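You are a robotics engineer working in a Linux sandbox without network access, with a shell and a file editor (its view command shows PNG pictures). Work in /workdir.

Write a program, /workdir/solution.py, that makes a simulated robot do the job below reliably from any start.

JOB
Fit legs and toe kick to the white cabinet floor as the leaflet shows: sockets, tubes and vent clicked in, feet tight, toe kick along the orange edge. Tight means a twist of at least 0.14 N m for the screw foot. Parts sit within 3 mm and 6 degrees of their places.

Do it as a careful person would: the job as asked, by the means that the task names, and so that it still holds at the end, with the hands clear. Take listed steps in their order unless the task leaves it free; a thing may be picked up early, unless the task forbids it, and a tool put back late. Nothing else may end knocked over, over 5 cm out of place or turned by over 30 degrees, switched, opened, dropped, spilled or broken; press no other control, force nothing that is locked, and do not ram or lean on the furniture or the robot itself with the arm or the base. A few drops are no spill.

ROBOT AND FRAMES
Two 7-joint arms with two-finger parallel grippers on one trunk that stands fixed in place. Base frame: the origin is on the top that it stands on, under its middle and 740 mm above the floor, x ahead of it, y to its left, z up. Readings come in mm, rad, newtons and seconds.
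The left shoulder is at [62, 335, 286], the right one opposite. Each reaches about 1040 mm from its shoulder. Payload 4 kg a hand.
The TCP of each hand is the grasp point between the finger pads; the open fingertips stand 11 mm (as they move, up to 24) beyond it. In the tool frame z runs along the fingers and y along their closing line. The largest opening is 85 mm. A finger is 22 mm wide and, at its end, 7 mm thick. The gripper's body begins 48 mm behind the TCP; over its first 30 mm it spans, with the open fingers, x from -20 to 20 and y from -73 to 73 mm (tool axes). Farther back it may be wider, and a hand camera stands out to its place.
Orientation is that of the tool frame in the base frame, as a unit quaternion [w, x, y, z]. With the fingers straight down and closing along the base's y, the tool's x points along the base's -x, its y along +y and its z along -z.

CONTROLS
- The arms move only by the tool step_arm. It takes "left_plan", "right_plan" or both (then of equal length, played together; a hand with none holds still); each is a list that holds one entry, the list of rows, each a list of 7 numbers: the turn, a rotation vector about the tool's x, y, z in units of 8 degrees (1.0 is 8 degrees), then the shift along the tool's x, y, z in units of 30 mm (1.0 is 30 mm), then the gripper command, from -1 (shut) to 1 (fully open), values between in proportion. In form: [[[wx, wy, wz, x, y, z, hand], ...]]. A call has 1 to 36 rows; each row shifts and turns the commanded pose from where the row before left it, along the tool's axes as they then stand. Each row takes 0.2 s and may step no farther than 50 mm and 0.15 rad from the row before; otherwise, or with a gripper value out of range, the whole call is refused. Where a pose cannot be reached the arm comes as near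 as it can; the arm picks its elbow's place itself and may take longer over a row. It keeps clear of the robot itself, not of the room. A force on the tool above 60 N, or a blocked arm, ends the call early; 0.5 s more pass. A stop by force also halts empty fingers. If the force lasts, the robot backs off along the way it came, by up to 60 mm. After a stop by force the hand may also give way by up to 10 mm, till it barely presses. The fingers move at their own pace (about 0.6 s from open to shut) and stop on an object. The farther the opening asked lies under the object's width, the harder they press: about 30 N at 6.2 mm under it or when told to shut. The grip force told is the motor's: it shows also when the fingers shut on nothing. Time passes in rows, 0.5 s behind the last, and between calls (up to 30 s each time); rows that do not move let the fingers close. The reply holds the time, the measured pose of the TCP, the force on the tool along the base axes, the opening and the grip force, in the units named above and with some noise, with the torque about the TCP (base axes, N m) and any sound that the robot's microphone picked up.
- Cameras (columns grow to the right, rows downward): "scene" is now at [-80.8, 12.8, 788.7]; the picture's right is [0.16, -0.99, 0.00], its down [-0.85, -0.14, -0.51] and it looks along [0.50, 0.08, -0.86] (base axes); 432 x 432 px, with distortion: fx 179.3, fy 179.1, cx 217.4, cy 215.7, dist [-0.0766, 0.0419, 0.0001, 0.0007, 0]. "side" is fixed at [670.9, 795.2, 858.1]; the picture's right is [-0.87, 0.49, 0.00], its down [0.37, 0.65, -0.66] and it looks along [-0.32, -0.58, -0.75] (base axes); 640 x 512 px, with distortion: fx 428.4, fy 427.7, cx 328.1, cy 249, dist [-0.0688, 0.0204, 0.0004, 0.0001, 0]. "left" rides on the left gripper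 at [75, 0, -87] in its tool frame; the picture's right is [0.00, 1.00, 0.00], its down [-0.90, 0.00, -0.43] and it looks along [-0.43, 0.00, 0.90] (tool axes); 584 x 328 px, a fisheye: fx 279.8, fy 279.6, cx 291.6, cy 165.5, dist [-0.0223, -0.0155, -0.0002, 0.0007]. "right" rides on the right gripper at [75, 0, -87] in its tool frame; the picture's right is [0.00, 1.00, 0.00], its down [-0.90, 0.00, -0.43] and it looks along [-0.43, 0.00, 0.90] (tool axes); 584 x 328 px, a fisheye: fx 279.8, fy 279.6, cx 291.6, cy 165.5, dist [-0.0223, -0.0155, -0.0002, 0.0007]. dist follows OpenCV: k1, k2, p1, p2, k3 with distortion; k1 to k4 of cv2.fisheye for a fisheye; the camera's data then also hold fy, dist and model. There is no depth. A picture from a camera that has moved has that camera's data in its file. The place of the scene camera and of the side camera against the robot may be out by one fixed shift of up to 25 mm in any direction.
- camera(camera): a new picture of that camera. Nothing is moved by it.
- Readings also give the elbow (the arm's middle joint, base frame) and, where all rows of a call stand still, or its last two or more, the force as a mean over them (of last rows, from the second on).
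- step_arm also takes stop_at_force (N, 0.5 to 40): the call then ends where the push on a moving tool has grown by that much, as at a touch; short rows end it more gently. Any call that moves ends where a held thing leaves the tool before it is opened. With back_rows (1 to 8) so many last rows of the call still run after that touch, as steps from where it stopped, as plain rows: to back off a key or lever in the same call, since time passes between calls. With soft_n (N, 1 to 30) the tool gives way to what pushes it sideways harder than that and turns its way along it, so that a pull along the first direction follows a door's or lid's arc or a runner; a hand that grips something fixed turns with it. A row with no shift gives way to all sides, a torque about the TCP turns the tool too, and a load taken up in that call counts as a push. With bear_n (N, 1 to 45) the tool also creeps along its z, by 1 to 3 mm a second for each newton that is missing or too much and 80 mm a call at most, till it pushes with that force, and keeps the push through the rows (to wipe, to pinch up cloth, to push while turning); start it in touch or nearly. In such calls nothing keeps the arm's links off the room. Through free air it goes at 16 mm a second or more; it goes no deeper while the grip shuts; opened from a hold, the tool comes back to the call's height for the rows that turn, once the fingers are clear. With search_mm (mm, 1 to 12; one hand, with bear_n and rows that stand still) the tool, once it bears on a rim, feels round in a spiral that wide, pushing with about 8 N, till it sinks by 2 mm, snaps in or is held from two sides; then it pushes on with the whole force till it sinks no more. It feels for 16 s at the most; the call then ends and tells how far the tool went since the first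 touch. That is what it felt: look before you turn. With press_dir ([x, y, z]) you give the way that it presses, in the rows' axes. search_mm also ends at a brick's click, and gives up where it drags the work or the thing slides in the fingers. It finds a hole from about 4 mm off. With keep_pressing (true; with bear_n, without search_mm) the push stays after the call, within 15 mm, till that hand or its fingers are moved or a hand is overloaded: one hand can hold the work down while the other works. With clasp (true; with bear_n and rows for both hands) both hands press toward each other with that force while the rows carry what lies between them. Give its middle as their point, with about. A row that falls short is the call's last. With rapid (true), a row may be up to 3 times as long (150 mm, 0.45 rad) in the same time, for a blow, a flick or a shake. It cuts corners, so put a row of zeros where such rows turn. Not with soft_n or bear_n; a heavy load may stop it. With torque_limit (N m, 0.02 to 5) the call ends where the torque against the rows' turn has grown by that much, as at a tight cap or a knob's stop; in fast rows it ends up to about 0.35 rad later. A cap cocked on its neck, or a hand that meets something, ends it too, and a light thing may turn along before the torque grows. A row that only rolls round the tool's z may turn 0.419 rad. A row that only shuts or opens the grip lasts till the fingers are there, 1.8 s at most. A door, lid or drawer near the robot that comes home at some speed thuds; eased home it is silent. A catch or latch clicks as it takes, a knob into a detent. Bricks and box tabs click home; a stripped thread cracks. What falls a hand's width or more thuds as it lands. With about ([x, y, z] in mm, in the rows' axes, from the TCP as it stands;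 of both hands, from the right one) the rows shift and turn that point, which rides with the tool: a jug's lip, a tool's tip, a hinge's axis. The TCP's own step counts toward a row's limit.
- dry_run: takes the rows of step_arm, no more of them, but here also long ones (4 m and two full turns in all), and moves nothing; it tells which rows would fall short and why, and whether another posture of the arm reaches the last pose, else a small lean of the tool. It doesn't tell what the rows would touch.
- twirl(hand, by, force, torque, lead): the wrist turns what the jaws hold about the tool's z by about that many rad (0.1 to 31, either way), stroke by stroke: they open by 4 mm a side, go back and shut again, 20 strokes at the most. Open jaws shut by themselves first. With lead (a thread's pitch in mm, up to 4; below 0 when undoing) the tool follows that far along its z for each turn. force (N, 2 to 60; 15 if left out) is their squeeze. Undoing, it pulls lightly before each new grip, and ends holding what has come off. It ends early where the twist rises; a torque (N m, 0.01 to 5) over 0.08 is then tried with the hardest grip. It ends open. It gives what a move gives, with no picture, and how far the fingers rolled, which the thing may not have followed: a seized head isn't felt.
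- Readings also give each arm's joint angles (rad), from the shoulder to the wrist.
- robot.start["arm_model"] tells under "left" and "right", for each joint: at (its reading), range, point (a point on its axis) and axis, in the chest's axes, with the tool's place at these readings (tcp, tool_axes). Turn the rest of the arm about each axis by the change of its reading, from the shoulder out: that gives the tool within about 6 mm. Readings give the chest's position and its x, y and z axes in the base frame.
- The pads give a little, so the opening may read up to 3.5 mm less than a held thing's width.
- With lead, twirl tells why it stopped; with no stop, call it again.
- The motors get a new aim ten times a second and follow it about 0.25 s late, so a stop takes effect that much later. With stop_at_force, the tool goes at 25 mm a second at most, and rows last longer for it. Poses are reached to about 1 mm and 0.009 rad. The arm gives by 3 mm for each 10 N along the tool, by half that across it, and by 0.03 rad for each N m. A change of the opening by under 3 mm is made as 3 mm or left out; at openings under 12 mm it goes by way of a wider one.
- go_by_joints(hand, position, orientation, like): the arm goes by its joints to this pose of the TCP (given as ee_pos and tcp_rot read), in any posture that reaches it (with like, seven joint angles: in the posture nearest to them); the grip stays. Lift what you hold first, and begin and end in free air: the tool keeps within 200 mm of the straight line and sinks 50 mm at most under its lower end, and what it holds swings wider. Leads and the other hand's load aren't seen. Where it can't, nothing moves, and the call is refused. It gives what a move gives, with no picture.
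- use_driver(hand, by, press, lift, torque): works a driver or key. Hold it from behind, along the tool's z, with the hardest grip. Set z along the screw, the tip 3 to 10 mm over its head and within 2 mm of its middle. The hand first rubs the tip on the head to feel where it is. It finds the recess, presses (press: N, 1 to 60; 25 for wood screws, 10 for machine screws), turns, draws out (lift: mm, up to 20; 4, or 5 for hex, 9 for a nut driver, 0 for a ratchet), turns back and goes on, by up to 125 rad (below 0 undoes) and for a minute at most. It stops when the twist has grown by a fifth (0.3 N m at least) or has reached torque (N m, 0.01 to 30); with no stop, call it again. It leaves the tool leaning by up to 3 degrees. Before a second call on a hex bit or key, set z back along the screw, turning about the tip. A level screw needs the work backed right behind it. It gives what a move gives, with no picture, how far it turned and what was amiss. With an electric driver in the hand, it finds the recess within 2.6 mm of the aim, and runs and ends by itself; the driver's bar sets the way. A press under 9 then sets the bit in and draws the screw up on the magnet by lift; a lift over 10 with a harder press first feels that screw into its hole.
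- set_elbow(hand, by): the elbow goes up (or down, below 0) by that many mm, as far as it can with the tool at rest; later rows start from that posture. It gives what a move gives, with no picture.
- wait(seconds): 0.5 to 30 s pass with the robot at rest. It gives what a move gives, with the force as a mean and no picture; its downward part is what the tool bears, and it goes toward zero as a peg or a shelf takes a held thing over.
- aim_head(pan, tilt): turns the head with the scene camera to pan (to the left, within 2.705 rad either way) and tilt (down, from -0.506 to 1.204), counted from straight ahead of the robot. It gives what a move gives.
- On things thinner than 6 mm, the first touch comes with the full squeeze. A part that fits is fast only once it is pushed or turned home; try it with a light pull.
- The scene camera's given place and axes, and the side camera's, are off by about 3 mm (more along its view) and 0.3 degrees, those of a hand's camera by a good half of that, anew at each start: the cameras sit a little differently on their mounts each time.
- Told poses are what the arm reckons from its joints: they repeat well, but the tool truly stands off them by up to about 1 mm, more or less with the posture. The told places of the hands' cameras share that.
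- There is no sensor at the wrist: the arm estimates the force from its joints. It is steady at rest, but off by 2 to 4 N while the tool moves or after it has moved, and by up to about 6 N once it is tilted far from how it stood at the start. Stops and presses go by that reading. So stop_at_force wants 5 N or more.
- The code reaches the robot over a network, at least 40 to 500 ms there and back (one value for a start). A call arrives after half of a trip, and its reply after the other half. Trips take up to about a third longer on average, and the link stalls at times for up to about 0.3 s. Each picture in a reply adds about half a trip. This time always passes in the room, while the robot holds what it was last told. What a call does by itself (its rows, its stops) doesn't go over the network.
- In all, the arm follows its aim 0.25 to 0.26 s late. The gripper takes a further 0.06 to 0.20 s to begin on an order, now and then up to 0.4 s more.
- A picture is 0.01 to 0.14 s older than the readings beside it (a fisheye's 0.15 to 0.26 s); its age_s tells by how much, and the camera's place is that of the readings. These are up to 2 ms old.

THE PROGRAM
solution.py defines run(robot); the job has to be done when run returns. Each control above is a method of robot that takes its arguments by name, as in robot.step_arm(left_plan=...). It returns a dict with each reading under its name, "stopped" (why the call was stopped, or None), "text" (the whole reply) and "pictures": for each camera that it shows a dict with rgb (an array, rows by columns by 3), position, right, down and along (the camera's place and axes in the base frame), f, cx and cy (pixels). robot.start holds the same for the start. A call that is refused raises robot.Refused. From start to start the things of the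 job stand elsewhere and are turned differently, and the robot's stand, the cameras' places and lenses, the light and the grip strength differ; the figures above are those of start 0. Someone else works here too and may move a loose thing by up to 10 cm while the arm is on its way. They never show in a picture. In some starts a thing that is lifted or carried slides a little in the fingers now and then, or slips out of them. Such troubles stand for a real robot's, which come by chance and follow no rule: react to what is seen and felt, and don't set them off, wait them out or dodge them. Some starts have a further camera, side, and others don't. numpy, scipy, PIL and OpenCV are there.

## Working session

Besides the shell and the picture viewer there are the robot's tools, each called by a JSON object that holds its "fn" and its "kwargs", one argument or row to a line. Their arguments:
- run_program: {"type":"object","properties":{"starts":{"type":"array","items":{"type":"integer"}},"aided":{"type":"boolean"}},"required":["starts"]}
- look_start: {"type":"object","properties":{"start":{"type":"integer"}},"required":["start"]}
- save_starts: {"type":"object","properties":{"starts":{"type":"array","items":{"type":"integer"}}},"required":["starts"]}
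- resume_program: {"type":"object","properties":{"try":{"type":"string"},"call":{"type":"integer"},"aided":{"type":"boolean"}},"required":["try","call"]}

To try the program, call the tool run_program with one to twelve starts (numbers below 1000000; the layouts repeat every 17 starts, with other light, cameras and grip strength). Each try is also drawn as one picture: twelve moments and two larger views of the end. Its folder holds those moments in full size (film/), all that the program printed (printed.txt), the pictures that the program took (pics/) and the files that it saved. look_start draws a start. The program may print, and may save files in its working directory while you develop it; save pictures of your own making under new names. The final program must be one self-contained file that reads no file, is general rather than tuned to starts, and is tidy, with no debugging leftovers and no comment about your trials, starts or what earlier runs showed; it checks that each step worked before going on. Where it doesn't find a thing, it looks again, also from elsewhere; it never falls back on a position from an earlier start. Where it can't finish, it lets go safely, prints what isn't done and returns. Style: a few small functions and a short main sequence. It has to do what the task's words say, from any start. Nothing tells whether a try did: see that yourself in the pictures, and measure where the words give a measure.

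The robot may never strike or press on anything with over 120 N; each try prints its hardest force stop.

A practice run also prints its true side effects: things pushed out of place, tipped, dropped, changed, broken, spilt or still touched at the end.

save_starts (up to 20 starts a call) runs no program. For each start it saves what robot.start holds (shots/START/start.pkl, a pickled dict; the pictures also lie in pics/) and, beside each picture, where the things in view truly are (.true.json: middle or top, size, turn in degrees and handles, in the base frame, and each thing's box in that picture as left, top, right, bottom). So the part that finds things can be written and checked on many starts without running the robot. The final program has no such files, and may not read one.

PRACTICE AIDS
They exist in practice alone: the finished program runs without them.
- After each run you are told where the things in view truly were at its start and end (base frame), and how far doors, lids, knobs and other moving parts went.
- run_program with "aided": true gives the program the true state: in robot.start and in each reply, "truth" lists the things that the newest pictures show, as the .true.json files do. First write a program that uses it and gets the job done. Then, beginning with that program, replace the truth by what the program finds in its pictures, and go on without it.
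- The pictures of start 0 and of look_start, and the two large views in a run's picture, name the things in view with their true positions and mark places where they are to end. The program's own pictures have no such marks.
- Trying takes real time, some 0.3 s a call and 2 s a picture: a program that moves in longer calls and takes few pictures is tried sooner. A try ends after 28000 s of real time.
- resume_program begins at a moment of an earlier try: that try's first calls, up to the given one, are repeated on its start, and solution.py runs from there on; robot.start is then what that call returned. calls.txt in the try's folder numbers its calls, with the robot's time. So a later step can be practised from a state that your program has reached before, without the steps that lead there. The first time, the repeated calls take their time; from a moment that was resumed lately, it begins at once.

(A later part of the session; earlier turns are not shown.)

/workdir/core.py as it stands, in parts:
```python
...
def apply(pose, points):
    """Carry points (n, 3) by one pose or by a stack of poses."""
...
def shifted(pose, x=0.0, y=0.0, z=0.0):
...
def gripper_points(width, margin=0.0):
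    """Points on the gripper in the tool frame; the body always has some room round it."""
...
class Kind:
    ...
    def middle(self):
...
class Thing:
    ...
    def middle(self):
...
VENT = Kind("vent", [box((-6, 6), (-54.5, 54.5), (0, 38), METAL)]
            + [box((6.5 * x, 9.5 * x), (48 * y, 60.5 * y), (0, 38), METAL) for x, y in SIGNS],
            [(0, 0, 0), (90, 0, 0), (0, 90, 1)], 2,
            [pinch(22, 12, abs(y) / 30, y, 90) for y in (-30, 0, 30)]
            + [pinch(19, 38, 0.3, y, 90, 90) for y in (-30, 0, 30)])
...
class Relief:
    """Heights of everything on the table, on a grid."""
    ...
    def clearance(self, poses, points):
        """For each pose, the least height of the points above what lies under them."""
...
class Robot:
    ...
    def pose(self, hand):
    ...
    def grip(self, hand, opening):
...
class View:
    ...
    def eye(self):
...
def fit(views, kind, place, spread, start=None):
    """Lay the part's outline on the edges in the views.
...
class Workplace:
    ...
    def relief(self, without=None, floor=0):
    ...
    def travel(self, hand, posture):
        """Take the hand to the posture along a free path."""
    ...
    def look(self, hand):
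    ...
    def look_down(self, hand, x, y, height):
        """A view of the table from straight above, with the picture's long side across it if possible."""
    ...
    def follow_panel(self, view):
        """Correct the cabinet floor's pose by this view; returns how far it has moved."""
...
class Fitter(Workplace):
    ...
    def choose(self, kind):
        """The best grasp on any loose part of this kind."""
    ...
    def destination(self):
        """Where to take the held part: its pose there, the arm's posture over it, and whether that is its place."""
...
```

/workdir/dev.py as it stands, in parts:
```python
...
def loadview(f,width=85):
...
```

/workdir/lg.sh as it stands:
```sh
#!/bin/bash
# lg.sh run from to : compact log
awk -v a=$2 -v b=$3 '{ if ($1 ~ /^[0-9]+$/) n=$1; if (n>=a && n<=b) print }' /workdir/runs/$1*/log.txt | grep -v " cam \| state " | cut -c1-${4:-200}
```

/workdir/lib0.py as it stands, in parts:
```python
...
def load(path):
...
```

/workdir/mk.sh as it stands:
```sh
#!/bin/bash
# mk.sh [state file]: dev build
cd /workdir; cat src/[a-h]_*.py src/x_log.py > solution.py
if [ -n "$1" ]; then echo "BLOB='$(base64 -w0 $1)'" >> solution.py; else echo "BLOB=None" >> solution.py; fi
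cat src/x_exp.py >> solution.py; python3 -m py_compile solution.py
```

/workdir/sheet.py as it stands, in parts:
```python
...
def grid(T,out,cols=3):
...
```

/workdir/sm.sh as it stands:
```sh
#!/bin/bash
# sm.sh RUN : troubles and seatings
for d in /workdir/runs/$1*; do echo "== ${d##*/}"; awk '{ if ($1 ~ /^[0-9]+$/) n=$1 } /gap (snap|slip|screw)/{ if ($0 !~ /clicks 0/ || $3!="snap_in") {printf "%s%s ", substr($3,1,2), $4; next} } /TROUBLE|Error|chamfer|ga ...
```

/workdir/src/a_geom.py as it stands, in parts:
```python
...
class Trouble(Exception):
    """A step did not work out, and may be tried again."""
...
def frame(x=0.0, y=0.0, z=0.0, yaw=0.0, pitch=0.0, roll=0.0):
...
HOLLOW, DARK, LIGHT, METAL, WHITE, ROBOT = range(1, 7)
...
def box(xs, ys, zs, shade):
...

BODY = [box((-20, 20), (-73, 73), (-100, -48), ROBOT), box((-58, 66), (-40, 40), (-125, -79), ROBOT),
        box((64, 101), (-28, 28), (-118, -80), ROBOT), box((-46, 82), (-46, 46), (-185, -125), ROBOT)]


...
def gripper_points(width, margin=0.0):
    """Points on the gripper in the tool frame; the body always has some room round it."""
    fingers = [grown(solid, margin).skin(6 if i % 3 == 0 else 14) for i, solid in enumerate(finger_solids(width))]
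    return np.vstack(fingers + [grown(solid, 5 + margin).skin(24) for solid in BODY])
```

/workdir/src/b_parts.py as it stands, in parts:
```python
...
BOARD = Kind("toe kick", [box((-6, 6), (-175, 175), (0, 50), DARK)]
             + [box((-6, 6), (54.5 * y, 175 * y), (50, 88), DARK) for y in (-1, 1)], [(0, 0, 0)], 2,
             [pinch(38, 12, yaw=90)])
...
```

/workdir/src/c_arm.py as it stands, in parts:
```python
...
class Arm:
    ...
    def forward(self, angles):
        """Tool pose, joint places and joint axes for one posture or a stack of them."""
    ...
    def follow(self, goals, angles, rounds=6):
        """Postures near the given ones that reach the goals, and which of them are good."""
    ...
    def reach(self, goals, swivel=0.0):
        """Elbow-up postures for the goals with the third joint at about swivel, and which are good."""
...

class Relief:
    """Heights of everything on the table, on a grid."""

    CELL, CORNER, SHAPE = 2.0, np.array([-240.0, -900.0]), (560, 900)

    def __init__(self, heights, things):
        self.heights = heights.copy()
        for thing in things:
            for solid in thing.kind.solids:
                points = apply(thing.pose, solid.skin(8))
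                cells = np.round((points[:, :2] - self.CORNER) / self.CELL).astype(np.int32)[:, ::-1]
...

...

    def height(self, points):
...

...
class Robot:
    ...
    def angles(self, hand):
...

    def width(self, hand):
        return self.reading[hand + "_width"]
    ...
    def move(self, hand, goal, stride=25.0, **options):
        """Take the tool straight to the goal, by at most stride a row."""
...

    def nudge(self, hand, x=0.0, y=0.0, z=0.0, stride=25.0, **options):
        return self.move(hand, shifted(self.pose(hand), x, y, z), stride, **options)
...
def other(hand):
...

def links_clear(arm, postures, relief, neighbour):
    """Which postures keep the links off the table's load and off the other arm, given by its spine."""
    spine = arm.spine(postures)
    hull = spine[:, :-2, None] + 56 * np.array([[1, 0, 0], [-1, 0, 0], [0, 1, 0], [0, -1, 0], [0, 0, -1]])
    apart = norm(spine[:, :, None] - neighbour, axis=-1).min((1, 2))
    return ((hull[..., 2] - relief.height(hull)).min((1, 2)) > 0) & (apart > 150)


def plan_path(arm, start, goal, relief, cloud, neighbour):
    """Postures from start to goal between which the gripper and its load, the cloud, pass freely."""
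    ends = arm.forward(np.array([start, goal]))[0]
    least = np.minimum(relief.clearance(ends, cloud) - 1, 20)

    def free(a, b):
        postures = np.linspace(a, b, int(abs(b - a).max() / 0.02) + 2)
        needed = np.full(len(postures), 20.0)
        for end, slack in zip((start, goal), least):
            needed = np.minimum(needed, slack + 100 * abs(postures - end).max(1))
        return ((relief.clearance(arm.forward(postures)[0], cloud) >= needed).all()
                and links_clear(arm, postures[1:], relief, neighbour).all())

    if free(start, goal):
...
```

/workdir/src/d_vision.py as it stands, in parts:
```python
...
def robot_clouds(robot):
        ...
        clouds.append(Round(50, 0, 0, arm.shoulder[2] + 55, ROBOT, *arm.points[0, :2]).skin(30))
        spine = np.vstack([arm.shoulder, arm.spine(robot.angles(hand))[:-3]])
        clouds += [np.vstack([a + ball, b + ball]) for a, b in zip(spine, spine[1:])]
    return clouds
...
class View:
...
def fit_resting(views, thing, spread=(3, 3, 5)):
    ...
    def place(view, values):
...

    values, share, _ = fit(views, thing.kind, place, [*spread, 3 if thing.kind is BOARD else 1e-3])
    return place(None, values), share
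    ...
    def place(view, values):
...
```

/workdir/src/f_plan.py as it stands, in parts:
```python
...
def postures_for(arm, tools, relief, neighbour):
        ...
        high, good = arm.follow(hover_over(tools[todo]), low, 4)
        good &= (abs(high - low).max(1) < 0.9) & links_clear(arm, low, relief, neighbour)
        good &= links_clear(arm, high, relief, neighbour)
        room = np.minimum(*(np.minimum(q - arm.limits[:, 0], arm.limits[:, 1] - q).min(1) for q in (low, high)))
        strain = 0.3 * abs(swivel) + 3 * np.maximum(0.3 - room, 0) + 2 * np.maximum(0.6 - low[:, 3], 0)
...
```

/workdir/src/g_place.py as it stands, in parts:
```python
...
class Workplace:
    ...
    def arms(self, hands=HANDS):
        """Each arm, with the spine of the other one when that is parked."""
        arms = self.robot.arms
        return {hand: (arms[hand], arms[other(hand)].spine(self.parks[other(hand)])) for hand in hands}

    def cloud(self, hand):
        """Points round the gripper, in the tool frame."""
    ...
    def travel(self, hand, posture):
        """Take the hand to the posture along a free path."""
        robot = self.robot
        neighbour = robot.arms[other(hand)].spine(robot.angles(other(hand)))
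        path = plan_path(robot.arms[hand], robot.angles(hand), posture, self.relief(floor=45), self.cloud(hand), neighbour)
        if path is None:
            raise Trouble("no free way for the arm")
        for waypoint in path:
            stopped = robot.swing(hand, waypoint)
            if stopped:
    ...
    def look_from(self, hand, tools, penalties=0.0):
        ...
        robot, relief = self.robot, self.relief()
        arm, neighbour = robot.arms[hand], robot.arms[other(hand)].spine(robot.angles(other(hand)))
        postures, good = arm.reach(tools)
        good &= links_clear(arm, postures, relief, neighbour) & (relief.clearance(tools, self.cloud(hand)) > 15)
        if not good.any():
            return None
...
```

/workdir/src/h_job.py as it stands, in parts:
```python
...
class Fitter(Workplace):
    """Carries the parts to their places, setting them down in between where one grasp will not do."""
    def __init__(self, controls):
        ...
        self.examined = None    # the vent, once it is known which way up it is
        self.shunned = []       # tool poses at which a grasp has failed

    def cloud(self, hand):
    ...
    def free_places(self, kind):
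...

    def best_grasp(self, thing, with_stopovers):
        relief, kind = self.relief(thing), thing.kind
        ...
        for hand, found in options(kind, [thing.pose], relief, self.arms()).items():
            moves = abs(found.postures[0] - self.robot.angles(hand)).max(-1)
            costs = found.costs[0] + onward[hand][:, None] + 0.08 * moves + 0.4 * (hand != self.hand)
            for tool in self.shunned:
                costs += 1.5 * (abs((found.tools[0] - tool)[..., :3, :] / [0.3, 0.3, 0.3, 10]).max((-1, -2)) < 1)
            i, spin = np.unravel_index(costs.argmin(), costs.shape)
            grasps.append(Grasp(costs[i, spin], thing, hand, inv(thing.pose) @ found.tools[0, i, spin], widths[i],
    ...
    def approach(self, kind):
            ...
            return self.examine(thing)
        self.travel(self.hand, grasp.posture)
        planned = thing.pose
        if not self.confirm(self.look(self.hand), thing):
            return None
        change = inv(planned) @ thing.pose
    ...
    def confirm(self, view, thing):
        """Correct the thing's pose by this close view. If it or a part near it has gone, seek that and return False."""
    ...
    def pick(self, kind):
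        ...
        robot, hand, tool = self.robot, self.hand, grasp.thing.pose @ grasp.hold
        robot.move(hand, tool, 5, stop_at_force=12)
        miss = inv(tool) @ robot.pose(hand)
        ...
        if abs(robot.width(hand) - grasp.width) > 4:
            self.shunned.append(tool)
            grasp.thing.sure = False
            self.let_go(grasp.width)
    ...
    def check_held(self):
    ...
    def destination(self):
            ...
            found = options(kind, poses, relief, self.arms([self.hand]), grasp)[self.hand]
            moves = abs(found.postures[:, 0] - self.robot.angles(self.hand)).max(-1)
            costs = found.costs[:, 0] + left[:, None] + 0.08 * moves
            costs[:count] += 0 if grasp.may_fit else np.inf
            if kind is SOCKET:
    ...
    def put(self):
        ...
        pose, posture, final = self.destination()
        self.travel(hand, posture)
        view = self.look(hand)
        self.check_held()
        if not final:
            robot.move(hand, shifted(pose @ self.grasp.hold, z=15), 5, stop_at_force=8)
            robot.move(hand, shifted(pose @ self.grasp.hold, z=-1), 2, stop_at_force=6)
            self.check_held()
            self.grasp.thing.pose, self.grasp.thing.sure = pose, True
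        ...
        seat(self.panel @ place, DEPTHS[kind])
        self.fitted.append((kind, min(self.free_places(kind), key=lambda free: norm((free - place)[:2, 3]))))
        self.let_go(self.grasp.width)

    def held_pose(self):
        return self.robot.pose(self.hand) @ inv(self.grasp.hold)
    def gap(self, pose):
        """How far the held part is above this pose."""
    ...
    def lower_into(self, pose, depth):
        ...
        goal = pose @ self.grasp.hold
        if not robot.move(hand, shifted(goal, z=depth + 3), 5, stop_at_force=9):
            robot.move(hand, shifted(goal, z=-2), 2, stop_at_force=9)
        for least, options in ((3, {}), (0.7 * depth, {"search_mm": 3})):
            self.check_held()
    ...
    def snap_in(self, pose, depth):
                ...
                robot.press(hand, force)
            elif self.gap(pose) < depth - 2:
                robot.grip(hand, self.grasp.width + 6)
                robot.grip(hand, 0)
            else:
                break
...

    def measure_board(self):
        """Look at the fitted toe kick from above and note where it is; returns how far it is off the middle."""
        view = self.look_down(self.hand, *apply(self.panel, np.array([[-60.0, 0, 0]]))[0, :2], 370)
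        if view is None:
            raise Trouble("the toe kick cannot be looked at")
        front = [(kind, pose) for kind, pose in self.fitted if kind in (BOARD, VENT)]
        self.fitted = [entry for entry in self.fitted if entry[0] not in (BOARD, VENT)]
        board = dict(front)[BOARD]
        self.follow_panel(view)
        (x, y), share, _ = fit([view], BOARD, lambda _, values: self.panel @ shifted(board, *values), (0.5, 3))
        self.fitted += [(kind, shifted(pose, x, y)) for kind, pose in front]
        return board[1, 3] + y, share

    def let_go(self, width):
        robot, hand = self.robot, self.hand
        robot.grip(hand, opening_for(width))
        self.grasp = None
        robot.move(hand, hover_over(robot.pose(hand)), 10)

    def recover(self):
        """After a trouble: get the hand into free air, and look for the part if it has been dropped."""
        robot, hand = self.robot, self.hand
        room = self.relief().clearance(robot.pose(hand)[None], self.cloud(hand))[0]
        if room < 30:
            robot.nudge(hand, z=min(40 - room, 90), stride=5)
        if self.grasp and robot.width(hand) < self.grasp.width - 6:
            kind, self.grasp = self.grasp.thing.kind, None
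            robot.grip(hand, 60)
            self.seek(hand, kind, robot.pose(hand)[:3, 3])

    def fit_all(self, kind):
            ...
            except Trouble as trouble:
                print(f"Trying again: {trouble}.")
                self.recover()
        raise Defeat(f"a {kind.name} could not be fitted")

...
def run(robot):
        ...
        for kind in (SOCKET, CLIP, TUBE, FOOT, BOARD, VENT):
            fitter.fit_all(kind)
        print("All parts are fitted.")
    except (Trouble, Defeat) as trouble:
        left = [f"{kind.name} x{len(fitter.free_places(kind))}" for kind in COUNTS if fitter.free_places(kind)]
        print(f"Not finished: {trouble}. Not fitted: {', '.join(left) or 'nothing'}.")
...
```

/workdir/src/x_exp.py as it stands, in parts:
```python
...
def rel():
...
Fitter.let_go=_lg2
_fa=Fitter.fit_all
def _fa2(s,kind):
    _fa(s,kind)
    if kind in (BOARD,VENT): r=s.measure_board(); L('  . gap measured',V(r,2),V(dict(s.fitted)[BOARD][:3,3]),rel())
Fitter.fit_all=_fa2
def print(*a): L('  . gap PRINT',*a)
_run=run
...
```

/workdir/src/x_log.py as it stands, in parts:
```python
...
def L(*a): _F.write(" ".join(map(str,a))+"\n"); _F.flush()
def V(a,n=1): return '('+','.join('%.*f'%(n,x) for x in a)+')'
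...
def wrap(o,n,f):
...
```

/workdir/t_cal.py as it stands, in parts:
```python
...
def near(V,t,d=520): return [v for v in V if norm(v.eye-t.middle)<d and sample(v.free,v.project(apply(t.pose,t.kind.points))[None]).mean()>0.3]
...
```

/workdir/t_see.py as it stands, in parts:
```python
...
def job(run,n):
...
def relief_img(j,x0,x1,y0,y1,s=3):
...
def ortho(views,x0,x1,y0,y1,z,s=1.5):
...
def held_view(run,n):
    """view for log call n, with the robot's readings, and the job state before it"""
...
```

```bash
cd /workdir; ls runs/021_start7/state_5*; python3 - <<'E'
from t_see import *
j=job('021_start7',535); t=[t for t in j.loose if t.kind is VENT][0]; R=j.relief(t); print(t.middle, j.panel[:3,3])
H=R.heights; i=lambda x,y:tuple(np.round((np.array([x,y])-Relief.CORNER)/2).astype(int))
for y in (230,260,290,320,350,380): print(y,[int(H[i(x,y)]) for x in range(440,600,8)])
holds,w,c=VENT.grasps; tools=t.pose@holds
cl=R.clearance(tools,gripper_points(22.0)); k=np.argsort(-cl)[:5]
for a in k: print(cl[a],w[a],holds[a,:3,3],tools[a,:3,2])
cams=pickle.load(open('runs/021_start7/cams.pk','rb'))
fs=sorted(glob.glob('runs/021_start7/pics/0*_left.png'))[1:7]; vs=[loadview(f) for f in fs]
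grid([ortho(vs,400,660,120,420,0,1.6),relief_img(j,400,660,120,420,3.2)],'v/a.png',2)
E
```

```text
runs/021_start7/state_510.pk
runs/021_start7/state_526.pk
runs/021_start7/state_535.pk
runs/021_start7/state_553.pk
runs/021_start7/state_56.pk
runs/021_start7/state_590.pk
[485.12 289.48  19.  ] [347.55 106.96   0.  ]
230 [18, 18, 18, 0, 0, 0, 0, 0, 0, 0, 29, 29, 39, 54, 69, 84, 98, 113, 128, 143]
260 [18, 18, 18, 0, 0, 0, 0, 0, 0, 0, 29, 29, 39, 54, 69, 84, 98, 113, 128, 143]
290 [18, 18, 18, 0, 0, 0, 0, 0, 0, 0, 29, 29, 39, 54, 69, 84, 98, 113, 128, 143]
320 [0, 0, 0, 0, 0, 0, 0, 0, 0, 0, 29, 29, 39, 54, 69, 84, 98, 113, 128, 143]
350 [0, 0, 0, 0, 0, 0, 0, 0, 0, 0, 29, 29, 39, 54, 69, 84, 98, 113, 128, 143]
380 [0, 0, 0, 0, 0, 0, 0, 0, 0, 0, 29, 29, 39, 54, 69, 84, 98, 113, 128, 143]
-3.965810946881021 12 [-0.   -0.   44.43] [ 0.  0. -1.]
-3.965810946881021 12 [-0.   -0.   44.43] [ 0.  0. -1.]
-3.965810946881021 12 [-0.   30.   44.43] [ 0.  0. -1.]
-3.965810946881021 12 [-0.   30.   44.43] [ 0.  0. -1.]
-6.465810946881021 12 [-0.   30.   41.93] [ 0.  0. -1.]
```

View /workdir/v/a.png

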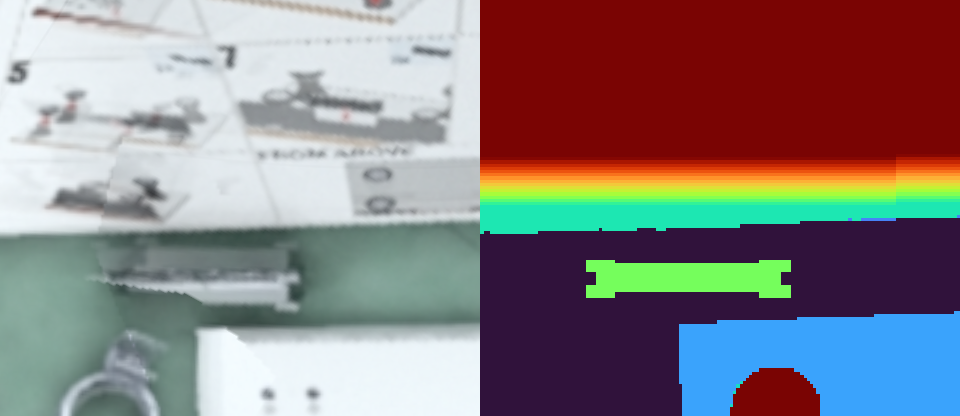

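```bash
cd /workdir; python3 - <<'E'
def sub(p,*pairs):
    s=open(p).read()
    for a,b in pairs:
        assert a in s,(p,a)
        s=s.replace(a,b)
    open(p,'w').write(s)
sub('src/a_geom.py',('''BODY = [box((-20, 20), (-73, 73), (-100, -48), ROBOT), box((-58, 66), (-40, 40), (-125, -79), ROBOT),
        box((64, 101), (-28, 28), (-118, -80), ROBOT), box((-46, 82), (-46, 46), (-185, -125), ROBOT)]
''','''def body_solids(width):
    """The links behind the fingers, which fold in as these close, and the housing with the camera."""
    half = min(73, width / 2 + 48)
    return [box((-20, 20), (-half, half), (-100, -48), ROBOT), box((-20, 20), (-73, 73), (-100, width / 4 - 69), ROBOT),
            box((-58, 66), (-40, 40), (-125, -79), ROBOT), box((64, 101), (-28, 28), (-118, -80), ROBOT),
            box((-46, 82), (-46, 46), (-185, -125), ROBOT)]
'''),('for solid in BODY]','for solid in body_solids(width)]'))
sub('src/b_parts.py',('+ BODY','+ body_solids(width)'))
sub('src/c_arm.py',('''

class Relief:''','''
    def skeleton(self, angles):
        """The spine of one posture, from the shoulder on."""
        spine = self.spine(angles)
        return np.vstack([self.shoulder, (self.shoulder + spine[0]) / 2, spine])


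class Relief:'''),
('''def links_clear(arm, postures, relief, neighbour):
    """Which postures keep the links off the table's load and off the other arm, given by its spine."""
''','''def link_room(arm, postures, relief, neighbour):
    """For each posture, the room that the links have to spare over the table's load and from the other arm's skeleton."""
'''),
('''    return ((hull[..., 2] - relief.height(hull)).min((1, 2)) > 0) & (apart > 150)
''','''    return np.minimum((hull[..., 2] - relief.height(hull)).min((1, 2)), apart - 150)
'''),
('''    least = np.minimum(relief.clearance(ends, cloud) - 1, 20)

    def free(a, b):
        postures = np.linspace(a, b, int(abs(b - a).max() / 0.02) + 2)
        needed = np.full(len(postures), 20.0)
        for end, slack in zip((start, goal), least):
            needed = np.minimum(needed, slack + 100 * abs(postures - end).max(1))
        return ((relief.clearance(arm.forward(postures)[0], cloud) >= needed).all()
                and links_clear(arm, postures[1:], relief, neighbour).all())
''','''
    def room(postures):
        return np.array([relief.clearance(arm.forward(postures)[0], cloud) - 20, link_room(arm, postures, relief, neighbour)])

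    def free(a, b):
        """Near an end that lacks room itself, as much may be lacking."""
        postures = np.linspace(a, b, int(abs(b - a).max() / 0.02) + 2)
        away = abs(postures[:, None] - [start, goal]).max(-1)
        return (room(postures) >= np.minimum((at_ends[:, None] - 1 + [[[100]], [[40]]] * away).min(-1), 0)).all()

    at_ends = room(np.array([start, goal]))'''),
('''    def nudge(self''','''    def reach(self, hand, goal, stride, force):
        """Move to the goal unless the tool touches something with this force on the way; returns whether it has."""
        stopped = self.move(hand, goal, stride, stop_at_force=force)
        if not stopped and norm((self.pose(hand) - goal)[:3, 3]) > 6:
            raise Trouble("the arm fell short")
        return bool(stopped)

    def nudge(self'''),
('''    def width(self''','''    def skeleton(self, hand):
        return self.arms[hand].skeleton(self.angles(hand))

    def width(self'''))
sub('src/d_vision.py',('''        spine = np.vstack([arm.shoulder, arm.spine(robot.angles(hand))[:-3]])
''','''        spine = robot.skeleton(hand)[:-3]
'''),('3 if thing.kind is BOARD else 1e-3','3 if thing.kind is BOARD and len(views) > 1 else 1e-3'))
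sub('src/f_plan.py',('''        good &= (abs(high - low).max(1) < 0.9) & links_clear(arm, low, relief, neighbour)
        good &= links_clear(arm, high, relief, neighbour)
''','''        good &= abs(high - low).max(1) < 0.9
        good &= np.minimum(link_room(arm, low, relief, neighbour), link_room(arm, high, relief, neighbour)) > 0
'''),('the spine of the other','the skeleton of the other'))
sub('src/g_place.py',('with the spine of','with the skeleton of'),('arms[other(hand)].spine(self.parks','arms[other(hand)].skeleton(self.parks'),
('''        """Take the hand to the posture along a free path."""
        robot = self.robot
        neighbour = robot.arms[other(hand)].spine(robot.angles(other(hand)))
        path = plan_path(robot.arms[hand], robot.angles(hand), posture, self.relief(floor=45), self.cloud(hand), neighbour)
        if path is None:
            raise Trouble("no free way for the arm")
        for waypoint in path:
''','''        """Take the hand to the posture along a free path, if need be by way of its parking place."""
        robot = self.robot
        room = self.relief(floor=45), self.cloud(hand), robot.skeleton(other(hand))
        for stops in ([robot.angles(hand), posture], [robot.angles(hand), self.parks[hand], posture]):
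            paths = [plan_path(robot.arms[hand], a, b, *room) for a, b in zip(stops, stops[1:])]
            if all(paths):
                break
        else:
            raise Trouble("no free way for the arm")
        for waypoint in sum(paths, []):
'''),
('''        arm, neighbour = robot.arms[hand], robot.arms[other(hand)].spine(robot.angles(other(hand)))
''','''        arm = robot.arms[hand]
'''),
('''        good &= links_clear(arm, postures, relief, neighbour) & (relief.clearance(tools, self.cloud(hand)) > 15)
''','''        good &= link_room(arm, postures, relief, robot.skeleton(other(hand))) > 0
        good &= relief.clearance(tools, self.cloud(hand)) > 15
'''))
E
python3 - <<'E'
from t_see import *
import time
v,j=held_view('021_start13',219); r=j.robot; j2=v.after; j.grasp=j2.grasp; j.loose=j2.loose; j.hand='right'
p,q,f=j.destination(); print(q)
room=j.relief(floor=45), j.cloud('right'), r.skeleton('left'); A=r.arms['right']
for a,b in ((r.angles('right'),q),(r.angles('right'),j.parks['right']),(j.parks['right'],q)):
    t=time.time(); print(plan_path(A,a,b,*room),time.time()-t)
j=job('021_start7',535); t=[t for t in j.loose if t.kind is VENT][0]; j.grasp=None; j.fitted.append((BOARD,frame(-98,0,21.7))); g=j.choose(VENT); print(g.cost,g.hold[:3,3],g.may_fit)
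E
```

```text
[ 0.72  1.13 -0.    1.   -0.81  1.71  2.35]
None 1.1149020195007324
None 1.746715784072876
[array([ 0.72,  1.13, -0.  ,  1.  , -0.81,  1.71,  2.35])] 0.014737844467163086
0.8050665298733898 [ 0.    0.   36.93] True
```

```bash
cd /workdir; python3 - <<'E'
from t_see import *
v,j=held_view('021_start13',219); r=j.robot; j2=v.after; j.grasp=j2.grasp; j.loose=j2.loose; j.hand='right'
R,cl,nb=j.relief(floor=45), j.cloud('right'), r.skeleton('left'); A=r.arms['right']
Q=np.linspace(r.angles('right'),j.parks['right'],25); print(Q[0],Q[-1]); P=A.forward(Q)[0]
print(R.clearance(P,cl)); print(link_room(A,Q,R,nb)); print(P[::3,:3,3])
E
```

```text
[ 2.42  0.46 -0.14  2.37  0.63  0.81  0.27] [-1.15 -0.02  0.01  1.78  0.    1.39 -1.98]
[  18.61   23.67 -776.19 -770.11 -767.2  -737.71   57.15   65.59   74.59   82.63   89.88   97.49  105.53  114.05  123.07  132.65  142.79  153.52  164.84  176.75  189.25
  202.3   215.9   229.99  244.55]
[ 156.57  116.27  117.86 -618.36 -609.59 -546.52 -480.25  124.78  125.95   71.04   72.05   72.99   73.86   74.65   75.37   76.01   76.57   77.05   77.46   77.8    78.05
   78.23   78.33   78.35   78.3 ]
[[ -17.78 -133.2    97.42]
 [  63.12  -99.32  118.91]
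 [ 157.19 -103.07  142.84]
 [ 246.01 -147.52  169.11]
 [ 312.08 -227.23  197.8 ]
 [ 342.05 -330.    229.08]
 [ 328.7  -439.19  263.16]
 [ 272.16 -536.27  300.14]
 [ 180.49 -603.77  340.  ]]
```

```bash
cd /workdir; python3 - <<'E'
p='src/c_arm.py'; s=open(p).read()
a=s.index('def plan_path')
s=s[:a]+'''class Paths:
    """Ways for an arm between two postures on which the gripper and its load, the cloud, pass freely."""

    def __init__(self, arm, start, goal, relief, cloud, neighbour):
        self.arm, self.ends, self.relief, self.cloud, self.neighbour = arm, np.array([start, goal]), relief, cloud, neighbour
        self.room_at_ends = self.room(self.ends)

    def room(self, postures):
        return np.array([self.relief.clearance(self.arm.forward(postures)[0], self.cloud) - 20,
                         link_room(self.arm, postures, self.relief, self.neighbour)])

    def free(self, a, b):
        """Whether the straight way is free; near an end that lacks room itself, as much may be lacking."""
        postures = np.linspace(a, b, int(abs(b - a).max() / 0.02) + 2)
        gain = [[[100]], [[40]]] * abs(postures[:, None] - self.ends).max(-1)
        return (self.room(postures) >= np.minimum((self.room_at_ends[:, None] - 1 + gain).min(-1), 0)).all()

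    def exits(self, end):
        """Routes that begin at this end: none at all, and straight up."""
        goals = np.array([shifted(self.arm.forward(end)[0], z=z) for z in (50, 110, 200, 320)])
        postures, good = self.arm.follow(goals, np.tile(end, (len(goals), 1)), 10)
        return [[end]] + [[end, posture] for posture in postures[good] if self.free(end, posture)]

    def shortened(self, route):
        last = next(i for i in range(len(route) - 1, 0, -1) if i == 1 or self.free(route[0], route[i]))
        return [route[last]] + (self.shortened(route[last:]) if last < len(route) - 1 else [])

    def shortest(self):
        """The postures to go through, or None. Routes are grown at random from both ends till some meet."""
        if self.free(*self.ends):
            return [self.ends[1]]
        trees, random = [self.exits(end) for end in self.ends], np.random.default_rng(0)
        pairs, low, high = list(product(*trees)), *(self.arm.limits + [0.1, -0.1]).T
        for spread in np.linspace(0.2, 0.7, 12):
            pairs.sort(key=lambda pair: (norm(np.diff(pair[0] + pair[1][::-1], axis=0), axis=1) + 0.4).sum())
            for ahead, behind in pairs:
                if self.free(ahead[-1], behind[-1]):
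                    return self.shortened(ahead + behind[::-1])
            pairs = []
            for side in 40 * [0, 1]:
                route = trees[side][random.integers(len(trees[side]))]
                step = random.uniform(0, 0.5) * (self.ends[1 - side] - route[-1])
                via = np.clip(route[-1] + step + spread * random.normal(size=7) * [1, 0.6, 0.5, 0.6, 0.5, 0.6, 1], low, high)
                if self.free(route[-1], via):
                    trees[side].append(route + [via])
                    nearest = min(trees[1 - side], key=lambda far: norm(far[-1] - via))
                    pairs += [(route + [via], far)[::1 - 2 * side] for far in (nearest, *trees[1 - side][:3])]
        return None
'''
open(p,'w').write(s)
p='src/g_place.py'; s=open(p).read()
a=s.index('        """Take the hand to the posture along'); b=s.index('            stopped = robot.swing')
s=s[:a]+'''        """Take the hand to the posture along a free path."""
        robot = self.robot
        path = Paths(robot.arms[hand], robot.angles(hand), posture, self.relief(floor=45), self.cloud(hand),
                     robot.skeleton(other(hand))).shortest()
        if path is None:
            raise Trouble("no free way for the arm")
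        for waypoint in path:
'''+s[b:]
open(p,'w').write(s)
E
python3 - <<'E'
from t_see import *
import time
v,j=held_view('021_start13',219); r=j.robot; j2=v.after; j.grasp=j2.grasp; j.loose=j2.loose; j.hand='right'
p,q,f=j.destination(); print(q)
room=j.relief(floor=45), j.cloud('right'), r.skeleton('left'); A=r.arms['right']
for a,b in ((r.angles('right'),q),(r.angles('right'),j.parks['right']),(j.parks['right'],r.angles('right'))):
    t=time.time(); P=Paths(A,a,b,*room).shortest(); print(np.array(P),A.forward(np.array(P))[0][:,:3,3],time.time()-t)
E
```

```text
[ 0.72  1.13 -0.    1.   -0.81  1.71  2.35]Traceback (most recent call last):
  File "<stdin>", line 7, in <module>
  File "/workdir/core.py", line 298, in forward
    vectors = (angles - self.at)[..., None] * self.axes
               ~~~~~~~^~~~~~~~~
TypeError: unsupported operand type(s) for -: 'NoneType' and 'float'
```

```bash
cd /workdir; python3 - <<'E'
from t_see import *
import time
v,j=held_view('021_start13',219); r=j.robot; j2=v.after; j.grasp=j2.grasp; j.loose=j2.loose; j.hand='right'
room=j.relief(floor=45), j.cloud('right'), r.skeleton('left'); A=r.arms['right']; R=room[0]
P=Paths(A,r.angles('right'),j.parks['right'],*room)
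print(len(P.exits(P.ends[0])),P.room_at_ends)
for x in range(-240,100,20): print(x,[int(R.height(np.array([x,y,0.]))) for y in range(-330,1,20)])
print(np.abs(j.cloud('right')).max(0))
E
```

```text
3 [[ -1.39 224.55]
 [156.57  78.3 ]]
-240 [45, 45, 45, 45, 45, 45, 45, 45, 45, 45, 45, 45, 45, 45, 45, 900, 900]
-220 [45, 45, 45, 45, 45, 45, 45, 45, 45, 45, 45, 45, 45, 45, 45, 900, 900]
-200 [45, 45, 45, 45, 45, 45, 45, 45, 45, 45, 45, 45, 45, 45, 45, 900, 900]
-180 [45, 45, 45, 45, 45, 45, 45, 45, 45, 45, 45, 45, 45, 45, 45, 900, 900]
-160 [45, 45, 45, 45, 45, 45, 45, 45, 45, 45, 45, 45, 45, 45, 45, 900, 900]
-140 [45, 45, 45, 45, 45, 45, 45, 45, 45, 45, 45, 45, 45, 45, 45, 900, 900]
-120 [45, 45, 45, 45, 45, 45, 45, 45, 45, 45, 45, 45, 45, 45, 45, 900, 900]
-100 [45, 45, 45, 45, 45, 45, 45, 45, 45, 45, 45, 45, 45, 45, 45, 900, 900]
-80 [45, 45, 45, 45, 45, 45, 45, 45, 45, 45, 45, 45, 45, 45, 45, 900, 900]
-60 [45, 45, 45, 45, 45, 45, 45, 45, 45, 45, 45, 45, 45, 45, 45, 900, 900]
-40 [45, 45, 45, 45, 45, 45, 45, 45, 45, 45, 45, 45, 45, 45, 45, 900, 900]
-20 [45, 45, 45, 45, 45, 45, 45, 45, 45, 45, 45, 45, 45, 45, 45, 900, 900]
0 [45, 45, 45, 45, 45, 45, 45, 45, 45, 45, 45, 45, 45, 45, 75, 900, 900]
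20 [340, 340, 45, 45, 45, 45, 45, 45, 45, 45, 45, 45, 45, 45, 45, 900, 900]
40 [340, 340, 340, 45, 45, 45, 45, 45, 45, 45, 45, 45, 45, 45, 45, 108, 108]
60 [340, 340, 340, 45, 45, 45, 45, 45, 45, 45, 45, 45, 45, 45, 45, 108, 108]
80 [340, 340, 340, 45, 45, 45, 45, 45, 45, 45, 45, 45, 45, 45, 45, 45, 45]
[112.  84. 196.]
```

```bash
cd /workdir; python3 - <<'E'
p='src/c_arm.py'; s=open(p).read()
a=s.index('        for spread in np.linspace(0.2, 0.7, 12):'); b=s.index('                if self.free(route[-1], via):')
s=s[:a]+'''        for spread in np.linspace(0.3, 1.2, 25):
            pairs.sort(key=lambda pair: (norm(np.diff(pair[0] + pair[1][::-1], axis=0), axis=1) + 0.4).sum())
            for ahead, behind in pairs:
                if self.free(ahead[-1], behind[-1]):
                    return self.shortened(ahead + behind[::-1])
            pairs = []
            for side in 40 * [0, 1]:
                aim = self.ends[0] + random.uniform() * (self.ends[1] - self.ends[0])
                aim = np.clip(aim + spread * random.normal(size=7) * [0.6, 0.6, 0.5, 0.5, 0.5, 0.6, 1], low, high)
                route = min(trees[side], key=lambda near: norm(near[-1] - aim))
                via = route[-1] + (aim - route[-1]) * min(1, random.uniform(0.2, 1.2) / norm(aim - route[-1]))
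'''+s[b:]
open(p,'w').write(s)
E
cat > t_rrt.py <<'E'
from t_see import *
import time
v,j=held_view('021_start13',219); r=j.robot; j2=v.after; j.grasp=j2.grasp; j.loose=j2.loose; j.hand='right'
p,q,f=j.destination(); print(q)
room=j.relief(floor=45), j.cloud('right'), r.skeleton('left'); A=r.arms['right']; print(A.limits.T)
for a,b in ((r.angles('right'),q),(r.angles('right'),j.parks['right']),(j.parks['right'],r.angles('right'))):
    t=time.time(); P=Paths(A,a,b,*room).shortest(); print(P and np.c_[P,A.forward(np.array(P))[0][:,:3,3]],time.time()-t)
E
python3 t_rrt.py
```

```text
[ 0.72  1.13 -0.    1.   -0.81  1.71  2.35]
[[-3.05 -2.2  -3.05  0.03 -3.05 -2.04 -3.05]
 [ 3.05  2.2   3.05  2.53  3.05  2.04  3.05]]
[[   1.71    0.24   -0.9     2.14    0.23    1.38    0.14  -33.69 -213.35  222.68]
 [   1.66   -0.11   -0.51    2.28    0.75    1.51    0.1   175.37 -135.17  337.85]
 [   1.61   -0.18   -0.21    2.43    0.65    1.94   -0.23  240.02 -351.39  400.28]
 [   1.62    0.44    0.3     2.34    0.85    0.84    1.13  294.27 -150.52  148.7 ]
 [   1.02    0.79   -0.22    1.39   -0.42    1.75    1.68   71.65   47.34  230.35]
 [   0.72    1.13   -0.      1.     -0.81    1.71    2.35  287.01  168.    141.04]] 8.877006769180298
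[[   1.78    0.12   -0.09    2.4     0.44    1.19   -0.05  148.06 -211.34  201.35]
 [  -1.15   -0.02    0.01    1.78    0.      1.39   -1.98  180.49 -603.77  340.  ]] 2.823134183883667
[[   1.19    0.31   -0.25    2.43    0.95    1.36    0.08  315.87 -254.19  252.19]
 [   1.67    0.26   -0.29    2.43    0.95    1.23    0.31  226.89 -120.33  228.63]
 [   2.31    0.29   -0.02    2.43    0.76    1.1     0.29  112.04 -110.37  190.85]
 [   2.42    0.46   -0.14    2.37    0.63    0.81    0.27  -17.78 -133.2    97.42]] 10.874886274337769
```

```bash
cd /workdir; cat > ed.py <<'E'
def sub(p,*pairs):
    s=open(p).read()
    for a,b in pairs:
        assert a in s,(p,a)
        s=s.replace(a,b)
    open(p,'w').write(s)
def cut(p,a,b,new):
    s=open(p).read(); i=s.index(a); k=s.index(b,i) if b else len(s)
    open(p,'w').write(s[:i]+new+s[k:])
E
python3 - <<'E'
from ed import *
p='src/h_job.py'
sub(p,('''        self.shunned = []       # tool poses at which a grasp has failed
''','''        self.aim = None         # the tool pose last gone for, and the arm's posture over it
        self.shunned = []       # tool poses that have brought trouble
'''),
('''    def best_grasp(self''','''    def efforts(self, found, hand):
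        """The costs of these options, with the way to them and the trouble that they have brought."""
        costs = found.costs + 0.08 * abs(found.postures - self.robot.angles(hand)).max(-1) + 0.4 * (hand != self.hand)
        for tool in self.shunned:
            costs += 1.5 * (abs((found.tools - tool)[..., :3, :] / [0.3, 0.3, 0.3, 10]).max((-1, -2)) < 1)
        return costs

    def go_over(self, tool, posture):
        self.aim = tool, posture
        self.travel(self.hand, posture)
        return self.look(self.hand)

    def best_grasp(self'''),
('''            moves = abs(found.postures[0] - self.robot.angles(hand)).max(-1)
            costs = found.costs[0] + onward[hand][:, None] + 0.08 * moves + 0.4 * (hand != self.hand)
            for tool in self.shunned:
                costs += 1.5 * (abs((found.tools[0] - tool)[..., :3, :] / [0.3, 0.3, 0.3, 10]).max((-1, -2)) < 1)
''','''            costs = self.efforts(found, hand)[0] + onward[hand][:, None]
'''),
('''        self.travel(self.hand, grasp.posture)
        planned = thing.pose
        if not self.confirm(self.look(self.hand), thing):
''','''        planned = thing.pose
        if not self.confirm(self.go_over(planned @ grasp.hold, grasp.posture), thing):
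'''),
('robot.move(hand, tool, 5, stop_at_force=12)','robot.reach(hand, tool, 5, 12)'),
('''            self.shunned.append(tool)
''',''),
('''            moves = abs(found.postures[:, 0] - self.robot.angles(self.hand)).max(-1)
            costs = found.costs[:, 0] + left[:, None] + 0.08 * moves
''','''            costs = self.efforts(found, self.hand)[:, 0] + left[:, None]
'''),
('''        self.travel(hand, posture)
        view = self.look(hand)
''','''        view = self.go_over(pose @ self.grasp.hold, posture)
'''),
('''            robot.move(hand, shifted(pose @ self.grasp.hold, z=15), 5, stop_at_force=8)
            robot.move(hand, shifted(pose @ self.grasp.hold, z=-1), 2, stop_at_force=6)
''','''            if not robot.reach(hand, shifted(pose @ self.grasp.hold, z=15), 5, 8):
                robot.reach(hand, shifted(pose @ self.grasp.hold, z=-1), 2, 6)
'''),
('''        if not robot.move(hand, shifted(goal, z=depth + 3), 5, stop_at_force=9):
            robot.move(hand, shifted(goal, z=-2), 2, stop_at_force=9)
''','''        if not robot.reach(hand, shifted(goal, z=depth + 3), 5, 9):
            robot.reach(hand, shifted(goal, z=-2), 2, 9)
'''),
('''        self.fitted.append((kind, min(self.free_places(kind), key=lambda free: norm((free - place)[:2, 3]))))
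        self.let_go(self.grasp.width)
''','''        self.fitted.append((kind, min(self.free_places(kind), key=lambda free: norm((free - place)[:2, 3]))))
        self.handle = inv(self.fitted[-1][1]) @ place @ self.grasp.hold, posture
        self.let_go(self.grasp.width)
'''),
('''        self.aim = None         # the tool pose last gone for, and the arm's posture over it
''','''        self.aim = np.eye(4)    # the tool pose last gone for
        self.handle = None      # how the part fitted last was held, and the arm's posture over it
'''),('self.aim = tool, posture','self.aim = tool'),
('''                print(f"Trying again: {trouble}.")
''','''                print(f"Trying again: {trouble}.")
                self.shunned.append(self.aim)
'''),
('''            fitter.fit_all(kind)
''','''            fitter.fit_all(kind)
            if kind in (BOARD, VENT):
                fitter.centre_board()
'''))
cut(p,'    def measure_board','    def let_go','''    def measure_board(self):
        """Look at the fitted toe kick from above and note where it is; returns how far it is off the middle."""
        view = self.look_down(self.hand, *apply(self.panel, np.array([[-75.0, 0, 0]]))[0, :2], 340)
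        if view is None:
            raise Trouble("the toe kick cannot be looked at")
        self.follow_panel(view)
        board = dict(self.fitted)[BOARD]
        (x, y), _, _ = fit([view], BOARD, lambda _, values: self.panel @ shifted(board, *values), (0.5, 3))
        self.shift_board(x, y)
        return board[1, 3] + y

    def shift_board(self, x, y):
        self.fitted = [(kind, shifted(pose, x, y) if kind in (BOARD, VENT) else pose) for kind, pose in self.fitted]

    def centre_board(self):
        """Slide the toe kick along its clips till it is in the middle, holding it as it or the vent was last held."""
        robot, hand, (hold, posture) = self.robot, self.hand, self.handle
        for limit in (1.5, 1.8, 2.0, 2.2, 2.5):
            offset = self.measure_board()
            if abs(offset) < limit:
                return
            self.travel(hand, posture)
            if not robot.reach(hand, self.panel @ self.fitted[-1][1] @ hold, 5, 10):
                robot.grip(hand, 0)
                robot.nudge(hand, *-offset * self.panel[:2, 1], stride=1, stop_at_force=12)
                self.shift_board(0, -offset)
            self.let_go(12)
        raise Trouble("the toe kick does not stay in the middle")

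''')
sub('src/x_exp.py',('''_fa=Fitter.fit_all
def _fa2(s,kind):
    _fa(s,kind)
    if kind in (BOARD,VENT): r=s.measure_board(); L('  . gap measured',V(r,2),V(dict(s.fitted)[BOARD][:3,3]),rel())
Fitter.fit_all=_fa2
''','''wrap(Fitter,'measure_board',lambda r,s:'gap measured %s %s'%(V(dict(s.fitted)[BOARD][:3,3]),rel()))
'''))
E
./mk.sh; sed -i 's/gap meas|/measured|/' sm.sh; ./lg.sh 021_start6 86 96 170 | tail -12; ./lg.sh 021_start7 228 252 170 | tail -22
```

```text
  . hover socket(266.8,145.1,95.5) yaw-0.3 up1.00 T(0.8,0.1,0.5) y93.0 t1
90 188 step l (270.5,144.1,65.7) F(-1,0,2) w42.7 stop=9 
91 190 step l (271.4,143.3,62.2) F(2,2,2) w42.7 stop=9 stopp:row 5 (left): F
92 192 step l (271.8,143.1,62.0) F(3,2,11) w42.7 bear=12 
93 208 step l (270.7,141.8,62.7) F(4,1,7) w42.7 bear=12 sear=3 the l:[-0.6, -1.5, 0.8]
94 211 step l (270.8,141.6,62.6) F(3,2,22) w42.7 bear=22 
95 213 step l (271.0,141.4,62.3) F(2,2,30) w42.7 bear=32 
  !! TROUBLE the socket did not click
  . gap snap_in (-0.3,-2.6,10.7) clicks 0
  . gap PRINT Trying again: the socket did not click.
96 215 step l (268.8,143.1,91.3) F(-0,1,-0) w42.7  
  . destination socket(334.0,286.0,18.5) yaw0.0 up1.00 final=False q(0.2,0.4,-0.0,2.1,0.0,0.9,0.1) 
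235 504 step l (295.6,-145.0,101.0) F(1,2,-1) w30.8  
  . fit_held d(1.1,-0.8,0.8)(0.0,-0.0,0.0) tube(300.1,-162.9,85.9) yaw52.5 up0.00 T(1.1,-1.9,5.9) y-67.0 t88 
  . destination tube(401.2,235.4,62.0) yaw-101.9 up1.00 final=True q(-0.4,0.8,0.0,1.9,-0.8,1.4,-0.4) [4s]
238 510 go_b l (295.9,-144.2,300.2) F(-0,2,-2) w30.8  
239 516 go_b l (404.6,249.5,150.1) F(1,3,-4) w30.8  
  . fit_resting 0.61 d(-0.7,-1.1,-0.0) cabinet floor(348.2,106.4,9.0) yaw2.9 up1.00 T(1.2,-1.6,0.0) y-87.0 t0 
  . fit_resting 0.60 d(-0.7,-1.1,-0.0) cabinet floor(348.2,106.3,9.0) yaw2.9 up1.00 T(1.2,-1.7,0.0) y-87.0 t0 
  . hover tube(400.9,235.2,132.0) yaw-102.0 up1.00 T(0.9,6.2,-2.0) y78.0 t3
242 520 step l (404.9,249.0,102.6) F(2,3,-4) w30.8 stop=9 
243 522 step l (404.0,248.0,97.2) F(1,4,-1) w30.8 stop=9 stopp:row 6 (left): F
244 524 step l (404.2,248.1,97.0) F(2,5,11) w30.8 bear=12 
245 541 step l (401.5,247.6,97.0) F(4,1,4) w30.8 bear=12 sear=3 the l:[-2.8, -0.4, 0.1]
246 544 step l (402.0,248.3,96.5) F(4,3,21) w30.8 bear=22 
247 546 step l (402.3,248.6,96.2) F(2,5,32) w31.2 bear=32 
248 548 step l (402.3,248.2,96.3) F(3,3,-2) w37.2  
249 549 step l (402.3,248.3,96.3) F(3,3,-2) w0.0  
250 551 step l (402.4,249.1,54.7) F(2,3,15) w0.0 bear=22 
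251 553 step l (402.5,249.1,54.3) F(-0,5,35) w0.0 bear=36 
  !! TROUBLE the tube did not click
  . gap snap_in (-2.2,0.3,-25.9) clicks 0
  . gap PRINT Trying again: the tube did not click.
252 558 step l (402.5,249.7,123.6) F(2,2,-3) w0.0  
```

```bash
cd /workdir; python3 - <<'E'
from ed import *
p='src/h_job.py'
sub(p,('''            elif self.gap(pose) < depth - 2:
                robot.grip(hand, self.grasp.width + 6)
                robot.grip(hand, 0)
''','''            elif self.gap(pose) < 0.65 * depth:
                robot.grip(hand, self.grasp.width + 6)
                robot.grip(hand, 0)
                self.check_held()
'''))
E
./mk.sh
```

```text
(no output)
```

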